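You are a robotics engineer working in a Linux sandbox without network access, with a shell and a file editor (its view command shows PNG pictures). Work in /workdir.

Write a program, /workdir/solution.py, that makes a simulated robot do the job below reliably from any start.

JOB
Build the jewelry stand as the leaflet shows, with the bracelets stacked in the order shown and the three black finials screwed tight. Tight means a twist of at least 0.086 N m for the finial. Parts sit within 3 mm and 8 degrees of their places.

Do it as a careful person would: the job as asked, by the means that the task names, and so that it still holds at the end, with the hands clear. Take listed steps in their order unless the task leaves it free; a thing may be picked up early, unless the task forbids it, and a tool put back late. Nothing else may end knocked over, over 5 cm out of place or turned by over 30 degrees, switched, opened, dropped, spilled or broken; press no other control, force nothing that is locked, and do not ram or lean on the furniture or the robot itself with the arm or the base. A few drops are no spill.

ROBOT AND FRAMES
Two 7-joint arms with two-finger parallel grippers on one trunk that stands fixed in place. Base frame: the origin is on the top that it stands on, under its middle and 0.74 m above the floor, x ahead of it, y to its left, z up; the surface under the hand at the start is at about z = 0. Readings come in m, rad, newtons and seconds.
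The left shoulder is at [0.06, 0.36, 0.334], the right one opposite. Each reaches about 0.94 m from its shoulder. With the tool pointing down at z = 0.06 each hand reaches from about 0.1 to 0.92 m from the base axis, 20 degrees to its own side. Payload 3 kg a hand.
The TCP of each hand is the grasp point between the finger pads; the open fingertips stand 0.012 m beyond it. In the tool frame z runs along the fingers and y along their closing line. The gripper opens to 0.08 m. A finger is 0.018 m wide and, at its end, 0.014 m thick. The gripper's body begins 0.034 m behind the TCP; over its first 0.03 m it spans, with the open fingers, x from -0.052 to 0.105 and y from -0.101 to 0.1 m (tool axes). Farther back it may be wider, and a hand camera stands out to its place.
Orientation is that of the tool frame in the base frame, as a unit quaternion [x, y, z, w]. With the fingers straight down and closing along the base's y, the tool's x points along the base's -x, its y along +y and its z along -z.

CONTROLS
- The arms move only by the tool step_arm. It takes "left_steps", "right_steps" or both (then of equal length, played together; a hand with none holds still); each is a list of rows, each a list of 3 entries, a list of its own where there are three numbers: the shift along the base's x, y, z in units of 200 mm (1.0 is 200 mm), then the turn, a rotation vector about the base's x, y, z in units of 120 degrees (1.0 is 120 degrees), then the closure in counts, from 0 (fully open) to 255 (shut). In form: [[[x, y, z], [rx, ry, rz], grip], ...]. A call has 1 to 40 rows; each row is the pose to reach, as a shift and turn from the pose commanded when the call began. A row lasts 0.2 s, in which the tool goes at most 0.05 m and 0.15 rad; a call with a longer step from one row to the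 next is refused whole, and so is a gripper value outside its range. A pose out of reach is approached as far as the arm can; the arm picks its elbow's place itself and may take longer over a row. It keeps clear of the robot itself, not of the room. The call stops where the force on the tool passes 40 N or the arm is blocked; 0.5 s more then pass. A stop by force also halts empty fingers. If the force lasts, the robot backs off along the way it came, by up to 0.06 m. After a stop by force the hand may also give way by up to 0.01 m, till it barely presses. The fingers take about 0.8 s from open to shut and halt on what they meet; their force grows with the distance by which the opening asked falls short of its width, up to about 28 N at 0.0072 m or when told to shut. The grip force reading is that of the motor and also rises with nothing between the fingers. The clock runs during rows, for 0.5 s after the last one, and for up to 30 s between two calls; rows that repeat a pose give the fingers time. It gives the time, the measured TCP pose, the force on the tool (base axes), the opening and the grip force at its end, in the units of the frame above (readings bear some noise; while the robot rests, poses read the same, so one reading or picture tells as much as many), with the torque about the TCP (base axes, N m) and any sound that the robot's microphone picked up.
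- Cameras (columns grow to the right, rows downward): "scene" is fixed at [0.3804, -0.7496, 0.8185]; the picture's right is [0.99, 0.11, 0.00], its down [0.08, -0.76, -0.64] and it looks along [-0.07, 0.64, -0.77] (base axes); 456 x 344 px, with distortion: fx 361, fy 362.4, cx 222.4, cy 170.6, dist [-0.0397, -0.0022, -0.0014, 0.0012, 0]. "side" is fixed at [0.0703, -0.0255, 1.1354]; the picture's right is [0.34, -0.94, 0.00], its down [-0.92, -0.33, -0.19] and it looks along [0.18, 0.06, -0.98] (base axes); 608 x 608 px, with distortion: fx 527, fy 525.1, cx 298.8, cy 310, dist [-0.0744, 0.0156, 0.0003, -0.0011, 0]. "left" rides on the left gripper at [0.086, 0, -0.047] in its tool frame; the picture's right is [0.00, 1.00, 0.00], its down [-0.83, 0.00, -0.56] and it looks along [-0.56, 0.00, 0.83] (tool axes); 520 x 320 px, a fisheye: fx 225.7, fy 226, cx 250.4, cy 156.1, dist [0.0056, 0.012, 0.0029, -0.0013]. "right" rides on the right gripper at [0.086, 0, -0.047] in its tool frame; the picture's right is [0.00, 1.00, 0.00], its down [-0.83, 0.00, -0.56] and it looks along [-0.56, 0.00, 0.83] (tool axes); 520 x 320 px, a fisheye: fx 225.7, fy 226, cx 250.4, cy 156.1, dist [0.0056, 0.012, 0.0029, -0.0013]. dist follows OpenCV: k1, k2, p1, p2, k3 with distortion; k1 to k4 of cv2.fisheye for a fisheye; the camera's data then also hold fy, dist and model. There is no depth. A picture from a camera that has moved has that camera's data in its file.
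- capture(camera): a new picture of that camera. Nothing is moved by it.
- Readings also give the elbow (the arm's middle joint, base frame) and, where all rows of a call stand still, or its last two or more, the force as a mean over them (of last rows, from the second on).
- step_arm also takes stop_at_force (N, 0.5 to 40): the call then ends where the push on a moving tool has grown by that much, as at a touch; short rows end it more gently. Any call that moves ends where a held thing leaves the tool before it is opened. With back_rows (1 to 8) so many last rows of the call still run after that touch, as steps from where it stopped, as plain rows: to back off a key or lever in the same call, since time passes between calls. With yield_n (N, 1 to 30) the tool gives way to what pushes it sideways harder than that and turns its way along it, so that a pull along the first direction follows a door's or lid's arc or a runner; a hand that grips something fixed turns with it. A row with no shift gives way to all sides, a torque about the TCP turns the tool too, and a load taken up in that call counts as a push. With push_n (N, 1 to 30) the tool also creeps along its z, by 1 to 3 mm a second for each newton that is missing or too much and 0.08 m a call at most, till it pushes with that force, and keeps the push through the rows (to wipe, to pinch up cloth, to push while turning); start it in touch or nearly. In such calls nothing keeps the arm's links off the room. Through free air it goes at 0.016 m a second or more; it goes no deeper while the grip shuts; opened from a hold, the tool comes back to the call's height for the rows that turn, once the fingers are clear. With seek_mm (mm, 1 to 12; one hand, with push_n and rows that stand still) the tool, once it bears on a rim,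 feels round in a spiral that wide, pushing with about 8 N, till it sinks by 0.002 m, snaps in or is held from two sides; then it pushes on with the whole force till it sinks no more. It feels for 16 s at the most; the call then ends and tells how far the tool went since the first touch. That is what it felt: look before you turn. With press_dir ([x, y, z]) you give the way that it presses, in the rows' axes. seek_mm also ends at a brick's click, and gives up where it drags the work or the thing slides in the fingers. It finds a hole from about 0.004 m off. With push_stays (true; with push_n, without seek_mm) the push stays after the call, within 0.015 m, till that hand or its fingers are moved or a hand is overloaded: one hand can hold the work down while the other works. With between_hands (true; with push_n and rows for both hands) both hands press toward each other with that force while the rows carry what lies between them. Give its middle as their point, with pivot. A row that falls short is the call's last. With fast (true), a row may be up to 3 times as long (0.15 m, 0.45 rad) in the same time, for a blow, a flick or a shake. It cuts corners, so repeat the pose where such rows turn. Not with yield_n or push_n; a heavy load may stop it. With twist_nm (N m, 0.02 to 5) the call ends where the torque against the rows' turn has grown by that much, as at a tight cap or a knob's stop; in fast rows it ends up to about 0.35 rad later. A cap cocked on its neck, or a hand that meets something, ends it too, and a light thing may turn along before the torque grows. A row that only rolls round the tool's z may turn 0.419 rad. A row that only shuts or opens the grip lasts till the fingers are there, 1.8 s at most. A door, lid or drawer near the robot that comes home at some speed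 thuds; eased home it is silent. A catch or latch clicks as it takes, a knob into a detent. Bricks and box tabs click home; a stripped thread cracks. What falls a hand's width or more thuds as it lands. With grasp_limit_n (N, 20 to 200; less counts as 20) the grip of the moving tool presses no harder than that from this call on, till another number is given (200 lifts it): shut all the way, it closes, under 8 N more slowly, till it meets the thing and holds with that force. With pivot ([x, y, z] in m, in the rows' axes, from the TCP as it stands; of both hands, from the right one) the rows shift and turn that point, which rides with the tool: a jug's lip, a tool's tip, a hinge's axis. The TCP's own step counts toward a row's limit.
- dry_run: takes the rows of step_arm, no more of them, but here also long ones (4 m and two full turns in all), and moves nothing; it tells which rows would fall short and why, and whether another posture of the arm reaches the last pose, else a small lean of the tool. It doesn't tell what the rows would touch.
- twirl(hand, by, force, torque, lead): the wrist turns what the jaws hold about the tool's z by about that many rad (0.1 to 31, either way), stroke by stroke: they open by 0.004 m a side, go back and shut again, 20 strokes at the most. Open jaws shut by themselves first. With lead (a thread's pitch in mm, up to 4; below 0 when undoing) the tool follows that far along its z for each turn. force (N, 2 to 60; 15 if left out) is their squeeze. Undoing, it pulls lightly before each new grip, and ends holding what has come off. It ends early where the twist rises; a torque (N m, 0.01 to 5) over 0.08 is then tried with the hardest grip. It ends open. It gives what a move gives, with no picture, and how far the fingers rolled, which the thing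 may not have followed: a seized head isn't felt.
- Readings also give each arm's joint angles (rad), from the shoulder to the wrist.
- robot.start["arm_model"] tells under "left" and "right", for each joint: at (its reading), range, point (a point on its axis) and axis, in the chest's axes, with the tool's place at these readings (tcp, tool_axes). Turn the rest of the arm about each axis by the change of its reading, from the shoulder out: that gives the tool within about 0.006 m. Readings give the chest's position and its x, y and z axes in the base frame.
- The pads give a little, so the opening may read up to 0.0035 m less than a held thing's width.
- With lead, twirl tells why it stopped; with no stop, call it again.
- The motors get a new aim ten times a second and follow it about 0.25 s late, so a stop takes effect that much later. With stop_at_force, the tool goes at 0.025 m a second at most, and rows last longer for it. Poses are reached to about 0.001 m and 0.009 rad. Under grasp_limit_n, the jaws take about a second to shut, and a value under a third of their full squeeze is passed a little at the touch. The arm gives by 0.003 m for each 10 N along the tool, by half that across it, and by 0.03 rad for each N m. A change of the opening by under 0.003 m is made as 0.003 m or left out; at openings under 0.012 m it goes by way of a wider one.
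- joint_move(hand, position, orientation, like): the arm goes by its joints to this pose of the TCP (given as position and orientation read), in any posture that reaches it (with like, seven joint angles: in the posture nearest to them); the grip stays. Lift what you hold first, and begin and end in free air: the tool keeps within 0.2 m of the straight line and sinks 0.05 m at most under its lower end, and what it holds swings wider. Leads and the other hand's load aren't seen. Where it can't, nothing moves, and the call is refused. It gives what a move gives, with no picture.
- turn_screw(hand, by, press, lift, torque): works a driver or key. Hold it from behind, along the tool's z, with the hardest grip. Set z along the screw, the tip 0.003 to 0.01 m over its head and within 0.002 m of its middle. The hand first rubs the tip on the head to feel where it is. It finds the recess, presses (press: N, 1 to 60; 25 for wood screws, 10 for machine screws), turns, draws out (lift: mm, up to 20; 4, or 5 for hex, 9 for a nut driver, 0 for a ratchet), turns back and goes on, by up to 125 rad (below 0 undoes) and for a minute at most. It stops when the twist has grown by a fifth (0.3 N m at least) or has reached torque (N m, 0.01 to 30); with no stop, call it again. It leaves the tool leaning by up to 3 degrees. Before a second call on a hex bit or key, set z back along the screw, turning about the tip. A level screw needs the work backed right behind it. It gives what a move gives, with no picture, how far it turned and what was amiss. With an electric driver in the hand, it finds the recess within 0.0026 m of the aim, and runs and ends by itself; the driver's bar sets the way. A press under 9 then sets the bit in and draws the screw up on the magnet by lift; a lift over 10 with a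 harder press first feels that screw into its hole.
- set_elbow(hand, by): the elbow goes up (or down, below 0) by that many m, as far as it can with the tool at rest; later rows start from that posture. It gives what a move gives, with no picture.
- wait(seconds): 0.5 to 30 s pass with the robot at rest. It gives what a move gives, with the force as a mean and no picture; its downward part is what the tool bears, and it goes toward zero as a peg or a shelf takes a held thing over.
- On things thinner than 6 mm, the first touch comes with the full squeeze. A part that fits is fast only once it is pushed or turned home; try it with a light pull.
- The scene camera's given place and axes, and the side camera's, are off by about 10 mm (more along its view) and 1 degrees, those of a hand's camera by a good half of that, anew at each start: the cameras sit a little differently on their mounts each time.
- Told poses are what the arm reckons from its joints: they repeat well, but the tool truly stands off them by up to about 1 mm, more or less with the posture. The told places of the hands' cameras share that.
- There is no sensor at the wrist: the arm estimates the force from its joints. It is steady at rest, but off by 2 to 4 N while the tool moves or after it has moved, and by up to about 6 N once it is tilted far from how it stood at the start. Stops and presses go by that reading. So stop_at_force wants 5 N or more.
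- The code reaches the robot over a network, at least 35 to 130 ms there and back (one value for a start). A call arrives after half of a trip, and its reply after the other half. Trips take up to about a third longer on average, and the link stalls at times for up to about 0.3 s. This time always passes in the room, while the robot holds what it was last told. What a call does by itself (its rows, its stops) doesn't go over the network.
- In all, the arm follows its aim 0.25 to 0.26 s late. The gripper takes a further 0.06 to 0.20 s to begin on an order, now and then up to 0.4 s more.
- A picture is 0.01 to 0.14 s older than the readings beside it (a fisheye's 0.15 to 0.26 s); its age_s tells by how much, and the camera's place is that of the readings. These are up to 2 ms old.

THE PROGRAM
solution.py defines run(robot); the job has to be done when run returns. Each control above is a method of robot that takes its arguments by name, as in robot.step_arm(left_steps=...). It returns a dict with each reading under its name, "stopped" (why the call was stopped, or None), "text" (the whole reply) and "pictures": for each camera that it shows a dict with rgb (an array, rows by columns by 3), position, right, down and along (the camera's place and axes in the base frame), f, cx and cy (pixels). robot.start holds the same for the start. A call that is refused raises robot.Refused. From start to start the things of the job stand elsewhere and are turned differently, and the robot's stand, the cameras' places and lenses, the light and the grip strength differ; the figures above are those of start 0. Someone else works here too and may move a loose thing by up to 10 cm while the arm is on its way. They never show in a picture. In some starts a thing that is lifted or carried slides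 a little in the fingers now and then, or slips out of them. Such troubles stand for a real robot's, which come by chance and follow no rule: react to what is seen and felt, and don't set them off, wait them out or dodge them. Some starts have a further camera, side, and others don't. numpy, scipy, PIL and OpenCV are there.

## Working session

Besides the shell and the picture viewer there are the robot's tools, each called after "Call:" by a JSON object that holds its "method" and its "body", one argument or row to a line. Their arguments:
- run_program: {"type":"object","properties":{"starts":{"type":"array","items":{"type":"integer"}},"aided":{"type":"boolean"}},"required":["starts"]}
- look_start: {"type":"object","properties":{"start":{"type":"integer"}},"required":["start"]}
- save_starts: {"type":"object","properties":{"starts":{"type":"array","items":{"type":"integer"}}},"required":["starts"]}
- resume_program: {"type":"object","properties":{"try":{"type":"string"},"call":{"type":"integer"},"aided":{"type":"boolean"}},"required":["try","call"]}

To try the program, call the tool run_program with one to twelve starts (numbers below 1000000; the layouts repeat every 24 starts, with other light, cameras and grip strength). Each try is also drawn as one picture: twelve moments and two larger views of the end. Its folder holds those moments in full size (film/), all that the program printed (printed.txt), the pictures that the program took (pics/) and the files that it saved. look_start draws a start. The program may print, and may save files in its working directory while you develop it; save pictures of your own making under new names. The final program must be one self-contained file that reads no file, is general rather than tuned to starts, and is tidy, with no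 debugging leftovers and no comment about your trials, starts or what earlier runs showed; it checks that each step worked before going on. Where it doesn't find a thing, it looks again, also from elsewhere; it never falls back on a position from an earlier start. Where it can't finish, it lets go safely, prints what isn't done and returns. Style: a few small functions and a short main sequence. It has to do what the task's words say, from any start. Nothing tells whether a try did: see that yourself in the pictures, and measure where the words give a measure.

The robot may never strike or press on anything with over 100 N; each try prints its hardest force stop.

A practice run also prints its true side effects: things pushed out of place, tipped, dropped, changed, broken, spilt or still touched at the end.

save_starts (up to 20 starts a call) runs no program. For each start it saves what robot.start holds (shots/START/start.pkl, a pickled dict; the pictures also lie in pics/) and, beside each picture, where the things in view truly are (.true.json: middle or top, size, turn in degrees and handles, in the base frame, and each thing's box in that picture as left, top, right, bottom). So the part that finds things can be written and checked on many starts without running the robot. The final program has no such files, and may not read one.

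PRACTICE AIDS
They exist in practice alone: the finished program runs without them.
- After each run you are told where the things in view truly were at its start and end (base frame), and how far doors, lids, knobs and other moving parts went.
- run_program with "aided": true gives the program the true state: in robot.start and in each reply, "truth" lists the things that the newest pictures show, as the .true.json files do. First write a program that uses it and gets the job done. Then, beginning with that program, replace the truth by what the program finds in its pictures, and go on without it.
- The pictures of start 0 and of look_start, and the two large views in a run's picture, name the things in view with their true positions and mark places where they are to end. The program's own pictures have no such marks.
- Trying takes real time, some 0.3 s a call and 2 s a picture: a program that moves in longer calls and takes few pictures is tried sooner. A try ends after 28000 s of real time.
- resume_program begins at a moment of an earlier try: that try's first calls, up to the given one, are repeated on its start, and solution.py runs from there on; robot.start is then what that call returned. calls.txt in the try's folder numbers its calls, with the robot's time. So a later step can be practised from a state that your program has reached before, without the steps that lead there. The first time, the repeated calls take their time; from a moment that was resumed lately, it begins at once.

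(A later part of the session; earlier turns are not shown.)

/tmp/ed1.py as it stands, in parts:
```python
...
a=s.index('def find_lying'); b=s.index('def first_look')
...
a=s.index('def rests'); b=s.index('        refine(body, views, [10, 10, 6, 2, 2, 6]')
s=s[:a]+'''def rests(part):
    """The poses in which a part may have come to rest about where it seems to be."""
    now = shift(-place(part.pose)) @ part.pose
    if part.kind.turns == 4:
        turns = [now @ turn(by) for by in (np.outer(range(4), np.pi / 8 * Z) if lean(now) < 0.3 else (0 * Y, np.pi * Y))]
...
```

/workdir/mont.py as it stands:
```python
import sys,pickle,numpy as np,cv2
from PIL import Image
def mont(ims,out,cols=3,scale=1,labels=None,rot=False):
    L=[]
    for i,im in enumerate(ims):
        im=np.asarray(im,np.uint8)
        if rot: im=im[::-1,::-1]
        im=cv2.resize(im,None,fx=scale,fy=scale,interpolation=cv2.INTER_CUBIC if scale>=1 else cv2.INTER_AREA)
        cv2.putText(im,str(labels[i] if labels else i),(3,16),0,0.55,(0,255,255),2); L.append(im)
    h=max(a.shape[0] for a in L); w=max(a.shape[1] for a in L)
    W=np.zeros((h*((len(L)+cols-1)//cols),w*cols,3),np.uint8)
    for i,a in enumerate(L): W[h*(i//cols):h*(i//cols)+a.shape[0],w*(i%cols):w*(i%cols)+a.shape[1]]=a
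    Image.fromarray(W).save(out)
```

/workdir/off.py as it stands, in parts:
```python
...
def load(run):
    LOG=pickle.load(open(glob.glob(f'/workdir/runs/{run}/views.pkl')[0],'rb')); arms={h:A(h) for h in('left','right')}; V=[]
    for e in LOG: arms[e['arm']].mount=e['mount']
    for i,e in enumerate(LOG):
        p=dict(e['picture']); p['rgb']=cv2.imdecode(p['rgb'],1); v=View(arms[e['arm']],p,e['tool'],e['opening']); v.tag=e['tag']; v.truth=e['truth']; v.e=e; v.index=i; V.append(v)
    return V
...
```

```bash
cd /workdir; cat src/60_bench.py; cat src/40_arm.py; cat pm.py; ls runs/050_start133/pics | tail -5; ls runs/050_start134/pics | tail -5; ls runs/050_start133/
```

```text
# ------------------------------------------------------------------ finding things

LEVEL = [0.003, 0.003, 0.003]  # doubt in height, roll and pitch of what lies flat


class Bench:
    """The two arms and all that is known to stand round them."""

    def __init__(self, robot):
        self.arms = [Arm(robot, "left"), Arm(robot, "right")]
        self.mat = self.base = self.leaflet_spot = None
        self.leaflets, self.loose, self.fitted = [], [], []
        self.letdowns = []  # spots where a part seemed to lie but could not be had
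        self.whim = 0  # chance in the choice of views and grasps, so that a second try differs from the first

    def other(self, arm):
        return self.arms[arm is self.arms[0]]

    def parking(self, arm):
        """The posture in which an arm waits: high over its end of the mat, its shoulder clear of the posts."""
        aside = np.clip(arm.linkage.mirror * self.mat.middle[1] - 0.11, -0.3, 0) / 0.35
        sockets = carried(self.base.pose, np.array([(*at, 0) for at in SOCKETS.values()]) * MM)
        aside += (0.25 - aside) * ramp(norm((sockets - arm.linkage.shoulder)[:, :2]).min(), 0.28, 0.23)
        return np.array([aside, -0.8, 0, 2.3, 0, 1.5, 0])

    def fixtures(self):
        return [Body(FEET, np.eye(4)), Body(RACKS, self.mat.pose), Body(WALLS, self.mat.pose)] + self.leaflets

    def bodies(self):
        return self.fixtures() + [self.base] + self.loose + self.fitted

    def besides(self, *bodies):
        return [body for body in self.bodies() if body not in bodies]

    def forget(self, *parts):
        self.loose = [part for part in self.loose if part not in parts]
        self.letdowns += [part.middle for part in parts]

    def upright(self, part):
        """The pose in which a part would stand flat where it is."""
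        pose = shift(*part.middle[:2], 0) @ turn(heading(part.pose) * Z)
        return shift(self.ground(carried(pose, part.shape.skin)).max() * Z) @ pose

    def on_base(self, part):
        return (abs(carried(inv(self.base.pose), part.skin)) < SLAB.skin.max(0))[:, :2].all(1).any()

    def level_under(self, body, margin):
        return np.ptp(self.ground(body.skin + margin * unit((body.skin - body.middle) * [1, 1, 0]))) == 0

    def ground(self, points):
        """The height of the table, or of the mat, rack or slab, under each point."""
        height = 0
        for pose, shape in ((self.mat.pose, MAT), (self.mat.pose, RACKS), (self.base.pose, SLAB)):
            spots = carried(inv(pose), points)[..., :2]
            for low, high in (solid.bounds for solid in shape.solids):
                height = np.maximum(height, (high[2] + pose[2, 3]) * ((spots > low[:2]) & (spots < high[:2])).all(-1))
        return height


def persist(bench, step, *arguments):
    """Take a step, and where it gives trouble take it again a little differently."""
    for bench.whim in (0, 0.7, 1.4):
        try:
            return step(bench, *arguments)
        except Trouble as trouble:
            print(f"Trying again: {trouble}.")
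    return step(bench, *arguments)


def attempt(bench, step, *arguments):
    """Persist with a step on which no other depends, and say so if it does not work out."""
    try:
        persist(bench, step, *arguments)
    except Trouble as trouble:
        print(f"Not done: {trouble}.")


def make_way(bench, arm):
    other = bench.other(arm)
    if abs(other.joints - bench.parking(other)).max() > 0.15:
        Room(bench, other).travel(bench.parking(other))


def look_at(bench, arm, point, distance, yaw, pitch, baseline=0.0, body=None):
    """Take a view of a point from about that side, or two views a baseline apart."""
    room, others = Room(bench, arm), bench.besides(body)

    def ends(tool):
        return [tool @ shift(0, side * baseline, 0) for side in (-0.5, 0.5)]

    def price(tool):
        if min(room.hand_gap(end, WIDE) for end in (tool, *ends(tool))) < 0.018:
            return RULED_OUT
        hidden = sum(other.hides(place(end @ arm.mount), body.skin[::9]).mean()
                     for other, end in product(others, ends(tool))) if body else 0
        strain, posture = room.posture_for(*ends(tool))
        return (strain + 5 * hidden, posture) if posture is not None and room.gap(posture) > 0.01 else RULED_OUT

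    options = []
    for turned, tipped, farther in product(np.arange(-6, 6) * 0.52, np.arange(-3, 4) * 0.2, (0, 0.05, 0.11, 0.19)):
        tool = downward(yaw + turned, pitch + tipped)
        options.append((abs(turned) + 2 * abs(tipped) + 25 * farther + bench.whim * CHANCE.random(),
                        shift(point - carried(tool @ arm.mount, (distance + farther) * Z)) @ tool))
    room.travel(cheapest(options, price)[1])
    if arm.closure and not arm.load:
        arm.grip(WIDE)
    views = [arm.look()]
    if baseline:
        arm.slide(arm.tool @ shift(0, baseline, 0), 0.04)
        arm.hover = arm.tool
        views.append(arm.look())
    return views


def find_mat(bench, views):
    score, pose = footprint_matches(floor_map(views, "mat", 0.006, []), MAT, np.eye(4), np.arange(-5, 6) * 0.07, 1)[0]
    if score < 0.25:
        raise Trouble("the mat is not in view")
    bench.mat = Body(MAT, pose)
    refine(bench.mat, views, [30, 30, *LEVEL, 5], (12, 8, 5, 3), ())


def find_base(bench, views):
    floor = floor_map(views, "marble", 0.024, bench.fixtures())
    score, pose = footprint_matches(floor, SLAB, np.eye(4), np.arange(36) * 5 * DEG, 1)[0]
    if score < 0.3:
        raise Trouble("the base is not in view")
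    slab = Body(SLAB, shift(0, 0, MAT_TOP * MM) @ pose)
    refine(slab, views, [30, 30, *LEVEL, 5], (10, 6, 4), ())
    return fit_base(views, slab.pose)


def fit_base(views, pose):
    """The base that fits a slab at this pose, whichever way round it stands."""
    ways = [Body(BASE, pose @ turn(angle * Z)) for angle in (0, np.pi)]
    return max(ways, key=lambda base: refine(base, views, [5, 5, 1, 1, 1, 2]))


def follow_base(bench, views):
    """Find out whether the base has been moved, and with it all that it carries."""
    def fit(base):
        return refine(base, views, [3, 3, *LEVEL, 1], (), (4, 3, 2, 1.5))

    old, found = bench.base.pose, find_base(bench, views).pose
    stayed, moved = Body(BASE, old), Body(BASE, nudged(old, step_between(old, found) * [1, 1, 0, 0, 0, 1]))
    seen = moved if fit(moved) > fit(stayed) + 0.1 else stayed
    print("  base gain", seen is moved, step_between(old, seen.pose) / UNITS)  # DEV
    if norm(seen.skin - bench.base.skin).max() > 3.5 * MM:
        for body in [bench.base, *bench.fitted]:
            body.pose = seen.pose @ inv(old) @ body.pose


def find_leaflet(bench, views):
    def sheet(along):
        return Body(LEAFLET, bench.mat.pose @ shift(0.165, along, 0))

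    strip = np.linspace([0.01, 0, 0.02], [0.08, 0, 0.14], 12)
    spots = np.arange(-0.55, 0.55, 0.01)
    white = [coloured(carried(sheet(along).pose, strip), "marble", views) - 0.3 for along in spots]
    leaflet = sheet(spots[np.convolve(white, np.ones(43), "same").argmax()])
    fit = refine(leaflet, views, [20, 30, 2, 0.01, 1, 5], (16, 10, 6, 4), ())
    print("leaflet %.2f" % fit, step_between(bench.mat.pose, leaflet.pose) / ([MM] * 3 + [DEG] * 3))  # DEV
    if fit < 0.1:
        raise Trouble("the leaflet is not in view")
    return leaflet


def follow_leaflet(bench, views):
    """Find out whether the leaflet, which is light, has been shifted."""
    leaflet = bench.leaflets[0]
    seen = Body(LEAFLET, leaflet.pose)
    fit = refine(seen, views, [10, 5, *LEVEL, 3], (24, 14, 8, 5, 3), (), bench.besides(leaflet))
    print("  leaflet fit %.2f" % fit, (step_between(leaflet.pose, seen.pose) / UNITS)[[0, 1, 5]], (seen.middle - bench.leaflet_spot)[:2] / MM)  # DEV
    if fit > 0.4:
        leaflet.pose = seen.pose


def find_standing_posts(bench, views):
    """Tell which post stands in which slot of the holder, by where the brass ends."""
    def fit(post):
        under, over = (coloured(carried(post.pose, 2 * post.shape.middle + np.outer(heights, MM * Z)), "brass", views)
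                       for heights in (range(-45, -10, 3), range(8, 30, 3)))
        return under - over

    posts = [[Part(KINDS[f"{size} post"], bench.mat.pose @ shift(np.r_[slot, MAT_TOP] * MM)) for slot in HOLDER_SLOTS]
             for size in POST_LENGTHS]
    fits = np.array([[fit(post) for post in row] for row in posts])
    return [posts[i][j] for i, j in zip(*linear_sum_assignment(-fits)) if fits[i, j] > 0.3]


def hunt(bench, part, views):
    """The pose near its present one in which a tall part, standing, leaning or lying, best covers its colour."""
    def rated(tries):
        tilts = tries[:, 3].clip(0, part.kind.topple * DEG)
        poses = np.tile(np.eye(4), (len(tries), 1, 1))
        poses[:, :3, :3], poses[:, :2, 3] = spins(Z, tries[:, 2]) @ spins(Y, tilts), tries[:, :2]
        skin, inside, outside = (probes * (1 + by * MM / probes.max(0)) @ poses[:, :3, :3].transpose(0, 2, 1)
                                 + place(poses)[:, None] for by in (0, -2, 7))
        poses[:, 2, 3] = (bench.ground(skin) - skin[..., 2]).max(1)
        inside, outside = (agreement(points + poses[:, 2:3, 3:] * Z, part.shape.colour, views, bench.besides(part))
                           for points in (inside, outside))
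        scores = (inside ** 2).mean(1) - 0.7 * (outside ** 2).mean(1) - 0.03 * (tilts == tries[:, 3])
        return tries[np.argsort(-scores)], poses[scores.argmax()]

    probes = CHANCE.choice(part.shape.skin, 60) - part.shape.middle
    spots = CHANCE.normal(CHANCE.choice(part.skin, 20000), 0.02 + 0.3 * part.shape.radius)
    spots = spots[spots[:, 2] > bench.ground(spots)]
    spots = spots[np.argsort(-agreement(spots[None], part.shape.colour, views, bench.besides(part))[0])[:150]]
    tries, pose = rated(np.c_[CHANCE.choice(spots[:, :2], 1200), CHANCE.uniform([0, -0.4], [2 * np.pi, 3], (1200, 2))])
    for count in (40, 20, 10, 5, 3):
        spread = np.multiply([0.008, 0.008, 0.4, 0.3], np.sqrt(count / 40))
        tries, pose = rated(np.r_[tries[:count], CHANCE.normal(CHANCE.choice(tries[:count], 300), spread)])
    return pose @ shift(-part.shape.middle)


def sightings(bench, views, kind, tilt):
    """(score, part) for the places where a part of this kind may rest on the table at this tilt."""
    others, rest = bench.bodies(), turn(tilt * DEG * Y)
    height = np.interp(np.ptp(carried(rest, kind.shape.skin)[:, 2]), [0, 0.034, 0.08, 0.13], [0.003, 0.02, 0.02, 0.07])
    floor = floor_map(views, kind.shape.colour, height + 0.02 * (bench.ground(FLOOR_POINTS) > 0.02), others)
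    floor *= (abs(FLOOR - bench.mat.middle[:2] + [0.04, 0]) < [0.33, 0.6]).all(-1) & (FLOOR[..., 0] > 0.07)
    yaws = np.arange(48 if tilt else 24 if kind.turns == 2 else 1) * 7.5 * DEG
    for score, pose in footprint_matches(floor, kind.shape, rest, yaws, kind.count + 2):
        part = Part(kind, shift(0, 0, bench.ground(carried(pose, kind.shape.middle))) @ pose)
        score *= refine(part, views, [5, 5, 4, 3, 3, 5], (5, 3, 2), (), others)
        doubts = (sum(norm(spot - part.middle) < 0.02 for spot in bench.letdowns)
                  + sum(norm(other.skin - part.middle).min() < 0.014 for other in bench.loose + bench.fitted))
        if score > 0.05:
            yield score * 0.4 ** doubts * refine(part, views, [3] * 6, (), (2, 1.5, 1), others), part


def find_loose(bench, views, kind):
    """The parts of a kind that stand or lie on the table, the surest first."""
    found, seen = [], [pair for tilt in {0, kind.topple} for pair in sightings(bench, views, kind, tilt)]
    print("  seen", kind.name, *("%.2f %s %.0f;" % (s, (p.middle / MM).round(), lean(p.pose) / DEG) for s, p in seen))  # DEV
    for _, part in sorted(seen, key=lambda pair: -pair[0]):
        if all(norm(part.middle - other.middle) > 0.9 * kind.width * MM for other in found):
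            found.append(part)
    return found


def first_look(bench):
    """Find the mat and the base from high up. Till the posts and the leaflet are found, give them ample room."""
    aside = 0.05 * bench.whim * CHANCE.choice((-1, 1))
    for arm in bench.arms:
        arm.slide(shift(-0.02, 0, 0.38 - arm.tool[2, 3]) @ arm.tool, 0.04)
        arm.slide(shift(0.37, arm.tool[1, 3] + aside, 0.36 + 0.04 * bench.whim) @ downward(0, 34 * DEG), 0.04)
    views = [arm.look() for arm in bench.arms]
    find_mat(bench, views)
    bench.base = find_base(bench, views)
    bench.loose = [Part(KINDS["tall post"], bench.mat.pose @ shift(np.r_[slot, 20] * MM)) for slot in HOLDER_SLOTS]
    bench.leaflets = [Body(LEAFLET, bench.mat.pose @ shift(0.15, along, 0)) for along in (-0.2, 0.2)]


def calibrate(bench, arm):
    """Find how the camera truly sits on the hand, from views of the base from several sides."""
    make_way(bench, arm)
    sides = (0.3, 0, 34), (0.24, -50, 5), (0.22, 45, 20), (0.26, 110, 0), (0.26, 190, 25)
    views = [look_at(bench, arm, bench.base.middle, distance, arm.linkage.mirror * yaw * DEG, pitch * DEG)[0]
             for distance, yaw, pitch in sides]
    slab, mount = Body(SLAB, bench.base.pose), arm.mount
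    refine(slab, views, [20, 20, 2, 2, 2, 5], (16, 10, 6, 4), (), mount=True)
    bench.base = fit_base(views, slab.pose)
    fit = refine(bench.base, views, [20, 20, 5, 3, 3, 5], (), (4, 3, 2, 2, 1.5), mount=True)
    print("calibrated", arm.name, fit, place(arm.mount) * 1000, bench.base.middle * 1000, lean(bench.base.pose) / DEG)  # DEV
    if fit < 0.4:
        arm.mount = mount
        bench.base = find_base(bench, views[-1:])
        raise Trouble(f"the {arm.name} camera's views of the base do not agree")
    return views


def look_around(bench):
    """Views of the whole table, and of the holder from its side."""
    views = []
    for arm in bench.arms[::-1]:
        make_way(bench, arm)
        for along in (0.1, 0.4):
            views += look_at(bench, arm, bench.mat.middle - [0.06, arm.linkage.mirror * along, 0], 0.33, 0, 30 * DEG)
    for yaw in (-0.3, 0.3):
        views += look_at(bench, arm, carried(bench.mat.pose, np.r_[HOLDER_SLOTS[1], 110] * MM), 0.3, yaw, 0)
    return views


def take_stock(bench, views):
    """Forget the loose parts that are gone from their spots, and find all that are missing."""
    def missing(kind):
        return kind.count - sum(part.kind is kind for part in bench.fitted + bench.loose)

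    def stays(part):
        if part.fallen:
            part.pose, part.fallen = bench.upright(part), False
            return evidence(part, views, [3, 3, *LEVEL, 3], (3, 2, 1.5), bench.besides(part)) > 0.15
        held = any(arm.load is part for arm in bench.arms)
        return held or coloured(part.skin, part.shape.colour, views, bench.besides(part)) > 0.25

    print("  stock", *("%s %.2f" % (p.kind.name[:4], coloured(p.skin, p.shape.colour, views, bench.besides(p))) for p in bench.loose))  # DEV
    bench.loose = list(filter(stays, bench.loose))
    bench.loose += [post for post in find_standing_posts(bench, views) if missing(post.kind)]
    for kind in filter(missing, KINDS.values()):
        bench.loose += find_loose(bench, views, kind)[:missing(kind)]


def survey(bench, views):
    views = views + look_around(bench)
    for arm in bench.arms:  # only views that have the base far off their middle tell how a camera is rolled
        own = [view for view in views if view.arm is arm]
        refine(bench.base, own, [20, 20, 5, 3, 3, 5], (), (6, 4, 3, 3, 2, 2, 1.5), mount=True)
        print("recalibrated", arm.name, place(arm.mount) * 1000, bench.base.middle * 1000, heading(bench.base.pose) / DEG)  # DEV
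    refine(bench.mat, views, [10, 10, *LEVEL, 2], (6, 4, 3), (), bench.bodies())
    leaflet = find_leaflet(bench, views)
    bench.leaflets, bench.leaflet_spot, bench.loose = [leaflet], leaflet.middle, []
    take_stock(bench, views)


def get_bearings(bench):
    persist(bench, first_look)
    views = [view for arm in bench.arms for view in persist(bench, calibrate, arm)]
    refine(bench.mat, views, [10, 10, *LEVEL, 2], (8, 6, 4), (), bench.bodies())
    persist(bench, survey, views)


def rests(part):
    """The poses in which a part may have come to rest about where it seems to be."""
    now = shift(-place(part.pose)) @ part.pose
    if part.kind.turns == 4:
        turns = [now @ turn(k * np.pi / 8 * Z) for k in range(4)] if lean(now) < 0.3 else [now, now @ turn(np.pi * Y)]
    else:
        angles = (30, 90, 170) if part.kind.small else [part.kind.topple or 25]
        axes = (X, -X) if part.shape is BAR else spins(Z, np.arange(8) * np.pi / 4)[..., 0]
        tilts = [0 * X] + [angle * DEG * axis for angle, axis in product(angles, axes)]
        turns = [turn(heading(now) * Z) @ turn(tilt) for tilt in tilts]
    return [shift(part.middle) @ rest @ shift(-part.shape.middle) for rest in turns]


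def knobs_shown(pose, views):
    """How clearly the views show the knobs at the ends of a bar. They alone tell its top from its underside."""
    shown = []
    for view in views:
        points, _, gaps, clarity, _ = edge_matches(Body(BAR, pose), view, 2, False, ())
        shown += list((clarity * np.exp(-0.6 * gaps ** 2))[carried(inv(pose), points)[:, 2] > 0.013])
    return np.mean(shown or [0])


def settle(bench, part, views):
    """Fit a part closely, trying each way in which it may rest. Gives the share of its edges found."""
    fits, others, guesses = [], bench.besides(part), rests(part)
    if lean(part.pose) < 0.3 and bench.ground(place(part.pose)) > part.pose[2, 3] + 0.01 and part.kind.turns == 4:
        return refine(part, views, [3, 3, 1, 0.5, 0.5, 3], (), (4, 3, 2, 1.5), others)  # a post in the holder
    if part.kind.topple:
        hunted = Part(part.kind, hunt(bench, part, views))
        guesses += rests(hunted) if part.kind.turns == 4 else [hunted.pose]
    for body in (Body(part.shape, guess) for guess in guesses):
        refine(body, views, [10, 10, 6, 2, 2, 6], (12, 7), (), others)
        fit = refine(body, views, [5, 5, 5, 12, 12, 8], (4, 3), (2, 2, 1.5), others)
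        afloat = np.percentile(body.skin[:, 2] - bench.ground(body.skin), 2)
        unlikely = 30 * max(0, -afloat - 2 * MM) + 0.1 * ramp(afloat, 3 * MM, 8 * MM) + 0.02 * lean(body.pose)
        fits.append((fit - unlikely, body.pose))
    fit, part.pose = max(fits, key=lambda f: f[0])
    if part.shape is BAR and knobs_shown(part.pose, views) < 0.8 * fit:
        print("  turned over %.2f %.2f" % (knobs_shown(part.pose, views), fit))  # DEV
        part.pose = part.pose @ shift(0.01 * Z) @ turn(np.pi * X)
    flat = Body(part.shape, bench.upright(part))
    print("  settle v%d fit %.2f lean %.1f off flat %.1f" % (views[0].index, fit, lean(part.pose) / DEG, norm(flat.skin - part.skin).max() / MM), part.middle / MM)  # DEV
    if norm(flat.skin - part.skin).max() < (8 if bench.level_under(flat, 2 * MM) else 2.5) * MM:
        height = flat.pose[2, 3]
        refine(flat, views, [3, 3, 1, *LEVEL[1:], 3], (), (3, 2, 1.5), others)
        part.pose = shift((height - flat.pose[2, 3]) * Z) @ flat.pose
    return fit


def look_closely(bench, arm, part):
    """Views of a part from one side and, where it is hard to make out or has given trouble, from another."""
    away = part.middle - arm.linkage.shoulder
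    yaw, distance = np.arctan2(away[1], away[0]), 0.12 + 0.7 * part.shape.radius + part.shape.middle[2]
    views = look_at(bench, arm, part.middle, distance, yaw, 0, 0.1, part)
    if part.kind.small or bench.whim or part in bench.fitted:
        yaw = heading(arm.tool) + np.pi - 1.3 * np.sign(yaw)
        views += look_at(bench, arm, part.middle, distance, yaw, 0.2, 0.1, part)
    return views


def inspect(bench, arm, part):
    views = look_closely(bench, arm, part)
    if bench.whim and norm(bench.leaflets[0].skin - part.middle).min() < 0.06:
        follow_leaflet(bench, views)
    fit = settle(bench, part, views)
    if fit < 0.35 or any(norm(other.middle - part.middle) < 0.012 for other in bench.fitted if other.kind is part.kind):
        bench.forget(part)
        raise Trouble(f"the {part.kind.name} is not where it was")


# ------------------------------------------------------------------ one arm

WIDE = 0.08
# The hand as boxes in the tool's frame (mm): low and high x, y and z.
HAND_BOXES = [(-24, 24, -103, 103, -45, -33.5), (-33, 33, -105, 105, -104, -42), (-54, -30, -19, 19, -84, -42.5),
              (30, 85, -12, 12, -99, -62), (76, 106, -20, 20, -75, -47), (85, 116, -20, 20, -87, -59),
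              (-45, 45, -45, 45, -160, -96), (-72, -20, -72, 72, -155, -118), (-8, 8, -97, 97, -125, -104)]
FINGER_BOXES = [(-9, 9, 0, 14, -8, 12), (-10.5, 10.5, 0, 21, -20, -5), (-11, 11, 0, 27, -36, -18)]
# The links as balls: the joint that they ride on, their middle and their radius (mm).
LINK_BALLS = [(1, 0, 60, 0, 75), (1, 0, -60, 0, 75), (1, 0, 0, 110, 75), (1, 0, 0, 210, 70),
              (3, 0, 50, 0, 72), (3, 0, -50, 0, 72), (3, -82, 0, 100, 70), (3, -82, 0, 190, 75), (3, -82, 0, 280, 90),
              (4, 0, 55, 0, 62), (4, 0, -55, 0, 62), (6, 0, 0, -35, 58), (6, 0, 0, 40, 55)]
HAND_BALLS = [(6, 0, y, 140, 55) for y in (-70, 0, 70)] + [(6, 90, 0, 140, 45), (6, 0, 0, 190, 60)]
BALLS = LINK_BALLS + HAND_BALLS


def hand_boxes(opening):
    """The hand's boxes as low and high corners."""
    hand, finger = (np.reshape(boxes, (-1, 3, 2)).transpose(0, 2, 1) * MM for boxes in (HAND_BOXES, FINGER_BOXES))
    finger = finger + opening / 2 * Y
    return np.sort(np.r_[hand, finger, finger * [1, -1, 1]], axis=1)


def hand_corners(opening):
    return hand_boxes(opening)[:, list(product((0, 1), repeat=3)), range(3)].reshape(-1, 3)


class Arm:
    """The controls and readings of one arm, and what it holds."""

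    def __init__(self, robot, name):
        self.robot, self.name = robot, name
        self.linkage = Linkage(robot.start["arm_model"][name], robot.start["chest position"])
        self.closure, self.load, self.well_held = 0, None, False
        self.gripped = self.hold = None  # the load's pose in the hand, as it was gripped and as last seen
        self.span = WIDE  # the opening with which it was gripped
        self.read(robot.start)
        self.hover = self.tool
        eye = np.eye(4)
        eye[:3] = np.transpose([robot.start["pictures"][name][key] for key in ("right", "down", "along", "position")])
        self.mount = inv(self.tool) @ eye

    def read(self, reply):
        self.tool = shift(reply[f"{self.name}_position"])
        self.tool[:3, :3] = Rotation.from_quat(reply[f"{self.name}_orientation"]).as_matrix()
        self.joints = np.array(reply[f"{self.name}_joint angles"])
        self.force = np.array(reply[f"{self.name}_ft_force"])
        self.opening = reply[f"{self.name}_gripper_width"]
        if self.load:
            self.load.pose = self.tool @ self.hold

    def call(self, control, **arguments):
        try:
            reply = getattr(self.robot, control)(**arguments)
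        except self.robot.Refused as refusal:
            raise Refusal(f"{control} was refused: {refusal}")
        self.read(reply)
        if self.load and self.opening < 0.4 * self.load.kind.width * MM:
            lost, self.load = self.load, None
            lost.pose, lost.fallen = shift((MAT_TOP * MM - lost.skin[:, 2].min()) * Z) @ lost.pose, True
            raise Slip(f"the {lost.kind.name} slipped out of the fingers")
        return reply

    def steps(self, steps, openings=None, **options):
        rows = []
        for i, step in enumerate(steps):
            if openings:
                self.closure = int(np.clip(255 * (1 - openings[i] / WIDE), 0, 255))
            rows.append([(step[:3] / 0.2).tolist(), (step[3:] / (120 * DEG)).tolist(), self.closure])
        return self.call("step_arm", **{f"{self.name}_steps": rows}, **options)

    def slide(self, tool, pace=0.02, **options):
        """Go straight to a pose, by so many metres a row."""
        step = step_between(self.tool, tool)
        count = min(40, int(max(norm(step[:3]) / pace, norm(step[3:]) / 0.12)) + 1)
        return self.steps([step * (i + 1) / count for i in range(count)], **options)

    def swing(self, posture):
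        tool = self.linkage.frames(posture)[2][0]
        self.call("joint_move", hand=self.name, position=place(tool).tolist(), like=posture.tolist(),
                  orientation=Rotation.from_matrix(tool[:3, :3]).as_quat().tolist())

    def is_at(self, tool):
        return norm(place(tool - self.tool)) < 6 * MM and norm(turn_between(self.tool, tool)) < 2 * DEG

    def grip(self, opening):
        self.steps([np.zeros(6)], [opening])

    def look(self):
        self.call("wait", seconds=0.5)
        return View(self, self.robot.capture(camera=self.name)["pictures"][self.name], self.tool, self.opening)

    def balls(self, postures, table):
        """The middles of the balls in each posture, and their radii."""
        axes, origins, _ = self.linkage.frames(postures)
        middles = [origins[joint] + axes[joint] @ np.multiply(middle, MM) for joint, *middle, _ in table]
        return np.stack(middles, axis=1), np.array(table)[:, 4] * MM


import glob,cv2,os,sys
from mont import mont
run,a,b,step=sys.argv[1],int(sys.argv[2]),int(sys.argv[3]),int(sys.argv[4])
num=lambda f:int(os.path.basename(f).split('_')[0])
fs=sorted(glob.glob(f'runs/{run}/pics/*.png'),key=num)
fs=[f for f in fs if a<=num(f)<=b][::step][:30]
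print(len(fs),num(fs[-1]))
mont([cv2.resize(cv2.imread(f)[::-1,::-1,::-1],None,fx=.7,fy=.7,interpolation=cv2.INTER_AREA) for f in fs],'v/a.png',5,labels=[os.path.basename(f)[:-4] for f in fs])
951_left.png
956_left.json
956_left.png
959_left.json
959_left.png
937_right.png
942_right.json
942_right.png
945_right.json
945_right.png
calls.txt
film
film.png
pics
printed.txt
solution.py
```

```bash
cd /workdir; sed -n 225,330p src/70_handling.py; sed -n 670,700p runs/050_start127/calls.txt | cut -c1-150; cat runs/050_start127/printed.txt | head -40; cat fake.py
```

```text
                     for yaw, pitch in product((0, np.pi), PITCHES[:3])], price)[1]


def pushed(shape, pose, spot, push, swing=1):
    """The pose in which a thing is left by a short push on a spot."""
    lever = (spot - carried(pose, shape.middle)) * [1, 1, 0]
    swung = swing * np.cross(lever, push) / (lever @ lever + shape.radius ** 2 / 3)
    return shift(spot + push) @ turn(swung) @ shift(-spot) @ pose


def shoved(room, part, spot, way):
    """The poses through which a part goes while a spot on it is pushed along, till it meets something head on."""
    def touches(pose):
        skin = carried(pose, part.shape.skin[::3])
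        height, gap = skin[:, 2] - bench.ground(skin), room.tree.query(skin, distance_upper_bound=FAR)[0]
        behind = bench.leaflets[0].hides(bench.mat.middle + Z, skin)
        return np.mean((height < -3 * MM) | (gap < np.minimum(height, 2 * MM)) | behind)

    bench, pose = room.bench, part.pose
    most = 1.2 * touches(pose) + 0.015
    while pose is not None and norm(turn_between(part.pose, pose)) < 1:
        yield pose
        tries = (pushed(part.shape, pose, spot, SHOVE * (way + np.cross(way, aside * Z)), swing)
                 for swing, aside in ((1, 0), (0, 0), (0, 0.08), (0, -0.08)))
        pose, spot = next((tried for tried in tries if touches(tried) < most), None), spot + SHOVE * way


def touch_behind(bench, part, spot, way, tip):
    """Where a push near a spot meets a part, and where the tool starts if the corners of its tip get low enough."""
    lane = part.skin[abs(np.cross(part.skin - spot, way)[:, 2]) < 4 * MM]
    spot = lane[(lane @ way).argmin()]
    start = spot - tip.mean(0) - (((tip - tip.mean(0)) @ way).max() + SHOVE) * way
    start[2] = max(bench.ground(start + tip).max(), lane[:, 2].max() - 0.018) + 2 * MM - tip[:, 2].min()
    return spot, start if (start + tip)[:, 2].min() < lane[:, 2].max() - 3 * MM else None


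def touch_on_top(part, spot, tip):
    """Like touch_behind, for dragging a long part that lies flat."""
    axis = part.pose[:3, 0 if part.shape is BAR else 2]
    spot = part.middle + ((spot - part.middle) @ axis).clip(0.022 - part.shape.radius, part.shape.radius - 0.022) * axis
    spot[2] = part.skin[norm((part.skin - spot)[:, :2]) < 0.012, 2].max()
    return spot, spot + 3 * MM * Z - tip[tip[:, 2] < tip[:, 2].min() + MM].mean(0) if abs(axis[2]) < 0.1 else None


def chance_shove(room, part):
    """A push on a part that is drawn by chance, often along the mat, and goes as far as there is room."""
    spot, opening = CHANCE.choice(part.skin), CHANCE.choice((0.014, WIDE))
    way = CHANCE.choice([unit((part.middle - spot) * [1, 1, 0]), CHANCE.choice((-1, 1)) * room.bench.mat.pose[:3, 1]])
    way = turn(CHANCE.normal() ** 3 / 4 * Z)[:3, :3] @ way
    tool = downward(CHANCE.uniform(0, 2 * np.pi), CHANCE.uniform(PITCHES.min(), PITCHES.max()))
    tip = carried(tool, np.array(list(product((-0.009, 0.009), (opening / 2, opening / 2 + 0.014), (0.012, 0)))))
    drags, shove = part.kind.turns != ROUND and CHANCE.random() < 0.5, None
    spot, start = touch_on_top(part, spot, tip) if drags else touch_behind(room.bench, part, spot, way, tip)
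    if start is not None and room.hand_gap(shift(start) @ tool, opening, True) > 2 * MM:
        for push, pose in zip(np.outer(range(1, 25), SHOVE * way), shoved(room, part, spot, way)):
            if room.hand_gap(shift(start + push) @ tool, opening, True) < 2 * MM:
                break
            shove = Shove(shift(start) @ tool, opening, push, pose, drags) if norm(push) > 3.5 * SHOVE else None
    return shove


def price_shove(room, shove):
    """(cost, (shove, posture)) for hovering so that the hand can go straight in to the start of a push."""
    tool = shove.tool
    for back in (Z, -tool[:3, 2], *(unit(Z + side * tool[:3, 0]) for side in (0.4, -0.4, 0.8, -0.8))):
        posture = approach(room, tool, shift(0.055 * back) @ tool, shove.opening)[1]
        if posture is not None and room.posture_for(tool, shift(shove.push) @ tool)[1] is not None:
            return 0, (shove, posture)
    return RULED_OUT


def plan_shove(room, part):
    """Like price_shove, for the push that leaves most room to grip a part."""
    def cramp(pose):
        moved = Part(part.kind, pose)
        ways = product([handle for handle in handles(moved) if not handle[3]], PITCHES[[0, 3, 4]])
        tried = [grasp_at(room.bench, moved, *way, np.zeros(6)) for way in ways]
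        gaps = [around.hand_gap(grasp.tool, grasp.opening, True) if grasp else -FAR for grasp in tried]
        return 3 - (min(max(gaps), 0.01) + np.mean(gaps)) / FAR + 0.05 * room.bench.whim * CHANCE.random()

    around, leaflet = Room(room.bench, room.arm, part, parked=True), room.bench.leaflets[0]
    shoves = list(islice(filter(None, (chance_shove(around, part) for _ in range(12000))), 100))
    print("  shoves", len(shoves), "cramp now %.2f" % cramp(part.pose))  # DEV
    options = [(cramp(shove.pose) - 3 * min(0.35, norm(carried(shove.pose, part.shape.middle) - leaflet.middle)), shove)
               for shove in shoves]
    return cheapest(options, lambda shove: price_shove(room, shove), 0)


def plan_easing(room, part):
    """Like price_shove, for sliding the leaflet back a little from a part that lies in front of it."""
    def price(shove):
        clear = around.hand_gap(shift(push) @ shove.tool, shove.opening) > 3 * MM
        return price_shove(room, shove) if clear else RULED_OUT

    bench, leaflet, options = room.bench, room.bench.leaflets[0], []
    around, (ahead, along, _) = Room(bench, room.arm, leaflet, parked=True), carried(inv(leaflet.pose), part.middle)
    push = (EASING - norm(leaflet.middle - bench.leaflet_spot)) * leaflet.pose[:3, 0]
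    if push[0] < 0.015 or not -0.12 < ahead < 0.08 or abs(along) > 0.26:
        return RULED_OUT
    for y, up, pitch in product(np.arange(-0.15, 0.16, 0.015), (0.1, 0.2, 0.35, 0.5), (-0.4, -0.6)):
        spot = carried(leaflet.pose, np.array([0.145 * up - 4 * MM, y, 0.005 + 0.26 * up]))
        tool = shift(spot) @ downward(heading(leaflet.pose), pitch) @ shift(0.009, 0, -0.012)
        shove = Shove(tool, 0.014, push, pushed(LEAFLET, leaflet.pose, spot, push - 4 * MM * unit(push)))
        options.append((10 * abs(y - 0.2 * along) + up, shove))
    return cheapest(options, price)

670 1329.0 s wait
671 1329.0 s capture
672 1330.2 s step_arm
673 1331.3 s wait
674 1331.3 s capture
675 1333.4 s joint_move
676 1334.5 s wait
677 1334.5 s capture
678 1336.5 s step_arm
679 1337.5 s wait
680 1337.6 s capture
681 1369.1 s step_arm
682 1369.9 s step_arm
683 1372.2 s joint_move
684 1374.8 s joint_move
685 1375.9 s wait
686 1375.9 s capture
687 1378.3 s joint_move
688 1379.4 s wait
689 1379.4 s capture
690 1381.0 s joint_move
691 1383.4 s joint_move
692 1384.4 s wait
693 1384.5 s capture
694 1386.3 s joint_move
695 1387.4 s wait
696 1387.4 s capture
697 1389.3 s joint_move
698 1390.4 s wait
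699 1390.4 s capture
700 1392.2 s joint_move
Trying again: the short post slipped out of the fingers.
Trying again: the short post cannot be gripped where it lies.
Trying again: the short post cannot be gripped where it lies.
Not done: the short post could not be fitted. Still to be fitted: short post, bar, finial.
# kinematic stand-in for the robot, for planning tests
from off import *
import json
class Fake:
    class Refused(Exception): pass
    def __init__(s,n):
        s.start=pickle.load(open(f'/workdir/shots/{n}/start.pkl','rb')); s.L={h:Linkage(s.start['arm_model'][h],s.start['chest position']) for h in('left','right')}
        s.q={h:np.array(s.start[h+'_joint angles']) for h in s.L}; s.w={h:.08 for h in s.L}; s.t=0; s.n=0; s.minw=0
    def rep(s):
        r={'stopped':None,'text':''}; s.n+=1
        for h in s.L:
            T=s.L[h].frames(s.q[h])[2][0]; r.update({h+'_position':place(T),h+'_orientation':Rotation.from_matrix(T[:3,:3]).as_quat(),h+'_joint angles':s.q[h],h+'_ft_force':[0,0,0],h+'_wrist_torque':[0,0,0],h+'_gripper_width':s.w[h]})
        return r
    def wait(s,seconds): s.t+=seconds; return s.rep()
    def capture(s,camera): return s.start
    def joint_move(s,hand,position,orientation,like): s.t+=1+1.28*abs(like-s.q[hand]).max(); s.q[hand]=np.array(like); return s.rep()
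    def step_arm(s,**k):
        for h in s.L:
            T=s.L[h].frames(s.q[h])[2][0]
            for a,b,g in k.get(h+'_steps',[]):
                s.q[h]=s.L[h].followed(s.q[h],nudged(T,np.r_[np.multiply(a,.2),np.multiply(b,120*DEG)]),1)[-1]; s.w[h]=max(s.minw,.08*(1-g/255)); s.t+=.2
                if s.L[h].slack(s.q[h])<0: print('!! joint limit',h)
        s.t+=.5; return s.rep()
def truth(n):
    T={}
    for f in glob.glob(f'/workdir/shots/{n}/pics/*.true.json'):
        for t in json.load(open(f))['things']: T[(t['name'],tuple(t['centre']))]=t
    return list(T.values())
def setup(n):
    r=Fake(n); b=Bench(r); cols=list(BRACELET_ORDER)
    for t in truth(n):
        nm=t['name']; R=turn(t['yaw']*DEG*Z); c=np.array(t['centre'])
        if nm=='marble base': b.base=Body(BASE,shift(c)@R@shift(-BASE.middle)); continue
        k=KINDS[cols.pop()+' bracelet' if nm=='resin bracelet' else nm.replace('brass ','') if 'post' in nm else nm.split()[-1]]
        if k.name=='tall post': b.mat=Body(MAT,shift(c[0]-.085,c[1]-.255,0))
        if t['tilt']>12: R=R@turn(t['tilt']*DEG*X)
        p=Part(k,shift(c)@R@shift(-k.shape.middle)); b.loose.append(p)
    b.leaflets=[Body(LEAFLET,b.mat.pose@shift(.163,[-50,22,51,-10,-5,40,50,20,-10,-50,41,128,30,0,0,-13,-70,0,10,0,-50,20,0,0][n]*MM,0))]
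    b.leaflet_spot=b.leaflets[0].middle
    for a in b.arms:
        a.slide(shift(-0.02, 0, 0.38 - a.tool[2, 3]) @ a.tool, 0.04); a.slide(shift(0.37, a.tool[1, 3], 0.36) @ downward(0, 34 * DEG), 0.04)
    return r,b
def state(run,i):
    e=pickle.load(open(f'/workdir/runs/{run}/views.pkl','rb'))[i]; r=Fake(int(run.split('start')[1])%24); r.start.update(e['model'])
    r.L={h:Linkage(r.start['arm_model'][h],r.start['chest position']) for h in r.L}
    for h,q in zip(('left','right'),e['joints']): r.q[h]=np.array(q)
    r.w[e['arm']]=e['opening']; b=Bench(r)
    for n,pose,f in e['bodies']:
        if n=='mat': b.mat=Body(MAT,pose)
        elif n=='leaflet': b.leaflets.append(Body(LEAFLET,pose))
        elif n=='base': b.base=Body(BASE,pose)
        else: (b.fitted if f else b.loose).append(Part(KINDS[n],pose))
    b.leaflet_spot=b.leaflets[0].middle
    for a,m,l in zip(b.arms,e['mounts'],e['load']):
        a.mount=m; a.read(r.rep()); a.hover=a.tool
        if l: a.load=b.loose[l[0]]; a.hold,a.gripped,_,a.hover=l[1:]; a.closure=255; r.minw=a.opening
    return r,b
```

```bash
cd /workdir; cat off.py; ls runs/050_start127/pics | sort -n | head -60 | tr '\n' ' '; cat runs/050_start127/pics/$(ls runs/050_start127/pics | sort -n | grep left.json | sed -n 3p); sed -n 1,45p src/20_vision.py; grep -n "def instructions" -A22 src/80_fit.py; python3 - <<'E'
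import json,glob
for f in glob.glob('/workdir/shots/127/pics/*.true.json')[:4]:
    print(f,[(t['name'],[round(c*1000) for c in t['centre']],t['yaw']) for t in json.load(open(f))['things']])
E
```

```text
import glob,pickle,time,sys
exec(''.join(open(f).read() for f in sorted(glob.glob('/workdir/src/[0-8]*.py'))))
from mont import mont
np.set_printoptions(precision=1,suppress=True,linewidth=170)
class A:
    def __init__(s,n): s.name=n; s.mount=np.array([[0,-.827,-.5622,.0858],[1,0,0,0],[0,-.5622,.827,-.0472],[0,0,0,1]])
def oldviews(run,arms):
    V=[]
    for p in pickle.load(open(f'/workdir/runs/{run}/shots.pkl','rb')):
        h=p['cam']
        if h not in arms: continue
        T=shift(p['read'][h+'_position']); T[:3,:3]=Rotation.from_quat(p['read'][h+'_orientation']).as_matrix()
        V.append(View(arms[h],p,T,p['read'][h+'_gripper_width']))
    return V
def overlay(v,bodies,k=2,crop=None,size=380):
    im=cv2.resize(np.uint8(v.picture['rgb']),None,fx=k,fy=k,interpolation=cv2.INTER_CUBIC)
    for b in bodies:
        P=carried(b.pose,b.shape.edges_seen(carried(inv(b.pose),place(v.eye)),False)[0]); P=P[v.sees(P)]
        for u in ((v.pixels(P)+.5)*k-.5).round().astype(int): im[u[1]:u[1]+1+k//5,u[0]:u[0]+1+k//5]=(0,0,255) if k<3 else (0,255,255)
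    if crop is not None:
        uv=v.pixels(crop.skin).clip([0,0],[520,320]); c=(uv.min(0)+uv.max(0))*k/2; r=int((np.ptp(uv,axis=0).max()/2+10)*k)
        im=cv2.resize(cv2.getRectSubPix(im,(2*r,2*r),tuple(map(float,c))),(size,size),interpolation=cv2.INTER_AREA)
    return im
def load(run):
    LOG=pickle.load(open(glob.glob(f'/workdir/runs/{run}/views.pkl')[0],'rb')); arms={h:A(h) for h in('left','right')}; V=[]
    for e in LOG: arms[e['arm']].mount=e['mount']
    for i,e in enumerate(LOG):
        p=dict(e['picture']); p['rgb']=cv2.imdecode(p['rgb'],1); v=View(arms[e['arm']],p,e['tool'],e['opening']); v.tag=e['tag']; v.truth=e['truth']; v.e=e; v.index=i; V.append(v)
    return V
def benchof(v):
    b=Bench.__new__(Bench); b.loose=[]; b.fitted=[]; b.leaflets=[]; b.letdowns=[]; b.upset=set()
    for n,pose,f in v.e['bodies']:
        if n=='mat': b.mat=Body(MAT,pose)
        elif n=='leaflet': b.leaflets.append(Body(LEAFLET,pose))
        elif n=='base': b.base=Body(BASE,pose)
        else: (b.fitted if f else b.loose).append(Part(KINDS[n],pose))
    return b
000_left.json 000_left.png 000_right.json 000_right.png 000_scene.json 000_scene.png 000_side.json 000_side.png 007_left.json 007_left.png 009_right.json 009_right.png 014_left.json 014_left.png 018_left.json 018_left.png 022_left.json 022_left.png 025_left.json 025_left.png 029_left.json 029_left.png 034_right.json 034_right.png 038_right.json 038_right.png 041_right.json 041_right.png 045_right.json 045_right.png 048_right.json 048_right.png 052_right.json 052_right.png 055_right.json 055_right.png 060_left.json 060_left.png 064_left.json 064_left.png 067_left.json 067_left.png 071_left.json 071_left.png 075_left.json 075_left.png 078_left.json 078_left.png 083_left.json 083_left.png 089_left.json 089_left.png 094_left.json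 094_left.png 097_left.json 097_left.png 116_left.json 116_left.png 122_left.json 122_left.png {"position": [0.3473, -0.0009, 0.3252], "right": [-0.0016, 1.0, -0.0007], "down": [1.0, 0.0016, 0.0083], "along": [0.0083, -0.0007, -1.0], "f": 225.7, "cx": 250.4, "cy": 156.1, "fy": 226.0, "dist": [0.0056, 0.012, 0.0029, -0.0013], "model": "fisheye", "age_s": 0.226}# ------------------------------------------------------------------ pictures

def ramp(value, none, full):
    return np.clip((value - none) / (full - none), 0, 1)


class View:
    """A picture of a hand's camera, with the pose of the tool that took it."""

    def __init__(self, arm, picture, tool, opening):
        self.arm, self.picture, self.tool, self.opening = arm, picture, tool, opening
        self.light = cv2.GaussianBlur((np.float32(picture["rgb"]) / 255) ** 2.2, (0, 0), 0.6)
        self.maps = {}

    @property
    def eye(self):
        return self.tool @ self.arm.mount

    def pixels(self, points):
        lens, local = self.picture, carried(inv(self.eye), points)
        angle = np.arctan2(norm(local[:, :2]), local[:, 2])
        spread = angle * np.polyval([*lens["dist"][::-1], 1], np.minimum(angle, 1.5) ** 2)
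        return unit(local[:, :2]) * spread[:, None] * [lens["f"], lens["fy"]] + [lens["cx"], lens["cy"]]

    def sees(self, points, others=()):
        """Which points lie in the picture with neither the hand nor another body in front."""
        lens, pixels = self.picture, self.pixels(points)
        shown = (((pixels > 3) & (pixels < np.subtract(self.light.shape[1::-1], 4))).all(1)
                 & (norm(pixels - [lens["cx"], lens["cy"]]) < 1.06 * lens["f"]))
        hand = [Body(FINGER, self.tool @ turn(side * Z) @ shift(0, self.opening / 2, 0)) for side in (0, np.pi)]
        for body in [*hand, Body(PALM, self.tool), *others]:
            shown[shown] = ~body.hides(place(self.eye), points[shown])
        return shown

    def likeness(self, colour):
        """How well each pixel agrees with a material's colour, from 0 to 1."""
        if colour not in self.maps:
            r, g, b = np.log(255 * self.light ** (1 / 2.2) + 8).transpose(2, 0, 1)
            red, yellow = r - g, g - b
            mat = (red < -0.03) & (red > -0.3) & (yellow > 0.15) & (g > 4.3)
            if mat.sum() > 2000:
                red, yellow = red - np.median(red[mat]) - 0.13, yellow - np.median(yellow[mat]) + 0.30
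            bright = np.maximum(r, g)
            lit = ramp(bright - np.percentile(bright, 70), -1.0, -0.5)
            gold = ramp(yellow, 0.48, 0.75) * ramp(red, -0.08, 0.02) * ramp(red, 0.95, 0.75)
20:def instructions(bench):
21-    """The leaflet's steps in their order, each as the seats that it fills."""
22-    def fitted(name):
23-        return next(part for part in bench.fitted if part.kind.name == name)
24-
25-    yield [*(Seat(KINDS["cone"], bench.base, (*peg, MARBLE_TOP)) for peg in CONE_PEGS),
26-           Seat(KINDS["column"], bench.base, (*COLUMN_PEG, MARBLE_TOP)),
27-           Seat(KINDS["cup"], bench.base, (*RECESS, MARBLE_TOP - 6))]
28-    for level, colour in enumerate(BRACELET_ORDER):
29-        spot = (*COLUMN_PEG, MARBLE_TOP + 16 * level)
30-        yield [Seat(KINDS[f"{colour} bracelet"], bench.base, spot, short=max(0, 22 - 16 * level))]
31-    for size, socket in SOCKETS.items():
32-        yield [Seat(KINDS[f"{size} post"], bench.base, (*socket, MARBLE_TOP))]
33-    for (name, depth), size in product((("bar", 19), ("finial", 9)), sorted(POST_LENGTHS, key=POST_LENGTHS.get)):
34-        yield [Seat(KINDS[name], fitted(f"{size} post"), (0, 0, POST_LENGTHS[size] - depth))]
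35-
36-
/workdir/shots/127/pics/000_side.true.json [('marble base', [346, 0, 26], -90.0), ('bracelet column', [386, -198, 42], 130.0), ('resin bracelet', [242, -347, 14], 60.0), ('resin bracelet', [127, -211, 8], 59.0), ('resin bracelet', [430, -361, 14], -128.0), ('ring cone', [402, 187, 35], 14.0), ('ring cone', [451, 31, 35], -55.0), ('earring cup', [308, -198, 15], 0.0), ('tall brass post', [441, 255, 111], -90.0), ('necklace bar', [483, 384, 15], -35.0), ('medium brass post', [441, 310, 91], -90.0), ('necklace bar', [228, -11, 15], -102.0), ('short brass post', [441, 200, 71], -90.0), ('necklace bar', [328, 421, 9], 173.0), ('finial', [489, 239, 18], 67.0), ('finial', [385, 354, 18], -159.0)]
/workdir/shots/127/pics/000_scene.true.json [('marble base', [346, 0, 26], -90.0), ('bracelet column', [386, -198, 42], 130.0), ('resin bracelet', [242, -347, 14], 60.0), ('resin bracelet', [127, -211, 8], 59.0), ('resin bracelet', [430, -361, 14], -128.0), ('ring cone', [402, 187, 35], 14.0), ('ring cone', [451, 31, 35], -55.0), ('earring cup', [308, -198, 15], 0.0), ('tall brass post', [441, 255, 111], -90.0), ('necklace bar', [483, 384, 15], -35.0), ('medium brass post', [441, 310, 91], -90.0), ('necklace bar', [228, -11, 15], -102.0), ('short brass post', [441, 200, 71], -90.0), ('necklace bar', [328, 421, 9], 173.0), ('finial', [489, 239, 18], 67.0), ('finial', [385, 354, 18], -159.0)]
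/workdir/shots/127/pics/000_right.true.json [('marble base', [346, 0, 26], -90.0), ('bracelet column', [386, -198, 42], 130.0), ('resin bracelet', [242, -347, 14], 60.0), ('resin bracelet', [127, -211, 8], 59.0), ('resin bracelet', [430, -361, 14], -128.0), ('ring cone', [402, 187, 35], 14.0), ('ring cone', [451, 31, 35], -55.0), ('earring cup', [308, -198, 15], 0.0), ('tall brass post', [441, 255, 111], -90.0), ('necklace bar', [483, 384, 15], -35.0), ('medium brass post', [441, 310, 91], -90.0), ('necklace bar', [228, -11, 15], -102.0), ('short brass post', [441, 200, 71], -90.0), ('necklace bar', [328, 421, 9], 173.0), ('finial', [489, 239, 18], 67.0), ('finial', [385, 354, 18], -159.0)]
/workdir/shots/127/pics/000_left.true.json [('marble base', [346, 0, 26], -90.0), ('bracelet column', [386, -198, 42], 130.0), ('resin bracelet', [242, -347, 14], 60.0), ('resin bracelet', [127, -211, 8], 59.0), ('resin bracelet', [430, -361, 14], -128.0), ('ring cone', [402, 187, 35], 14.0), ('ring cone', [451, 31, 35], -55.0), ('earring cup', [308, -198, 15], 0.0), ('tall brass post', [441, 255, 111], -90.0), ('necklace bar', [483, 384, 15], -35.0), ('medium brass post', [441, 310, 91], -90.0), ('necklace bar', [228, -11, 15], -102.0), ('short brass post', [441, 200, 71], -90.0), ('necklace bar', [328, 421, 9], 173.0), ('finial', [489, 239, 18], 67.0), ('finial', [385, 354, 18], -159.0)]
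```

```bash
cd /workdir; python3 - <<'E'
import glob,cv2,os
from mont import mont
ims=[];lab=[]
for r in ('050_start133','050_start134'):
    fs=sorted(glob.glob(f'runs/{r}/film/*.png'))
    print(fs[-4:])
    for f in fs[-3:]:
        ims.append(cv2.resize(cv2.imread(f)[:,:,::-1],(600,450))); lab.append(r[-3:]+' '+os.path.basename(f))
    fs=sorted(glob.glob(f'runs/{r}/pics/*.png'),key=lambda f:int(os.path.basename(f).split('_')[0]))
    for f in fs[-5::2]:
        ims.append(cv2.resize(cv2.imread(f)[::-1,::-1,::-1],(600,450))); lab.append(r[-3:]+' '+os.path.basename(f))
mont(ims,'v/a.png',3,labels=lab)
E
```

```text
['runs/050_start133/film/08_1009s.png', 'runs/050_start133/film/09_1258s.png', 'runs/050_start133/film/10_1476s.png', 'runs/050_start133/film/11_1762s.png']
['runs/050_start134/film/08_1101s.png', 'runs/050_start134/film/09_1299s.png', 'runs/050_start134/film/10_1606s.png', 'runs/050_start134/film/11_1916s.png']
```

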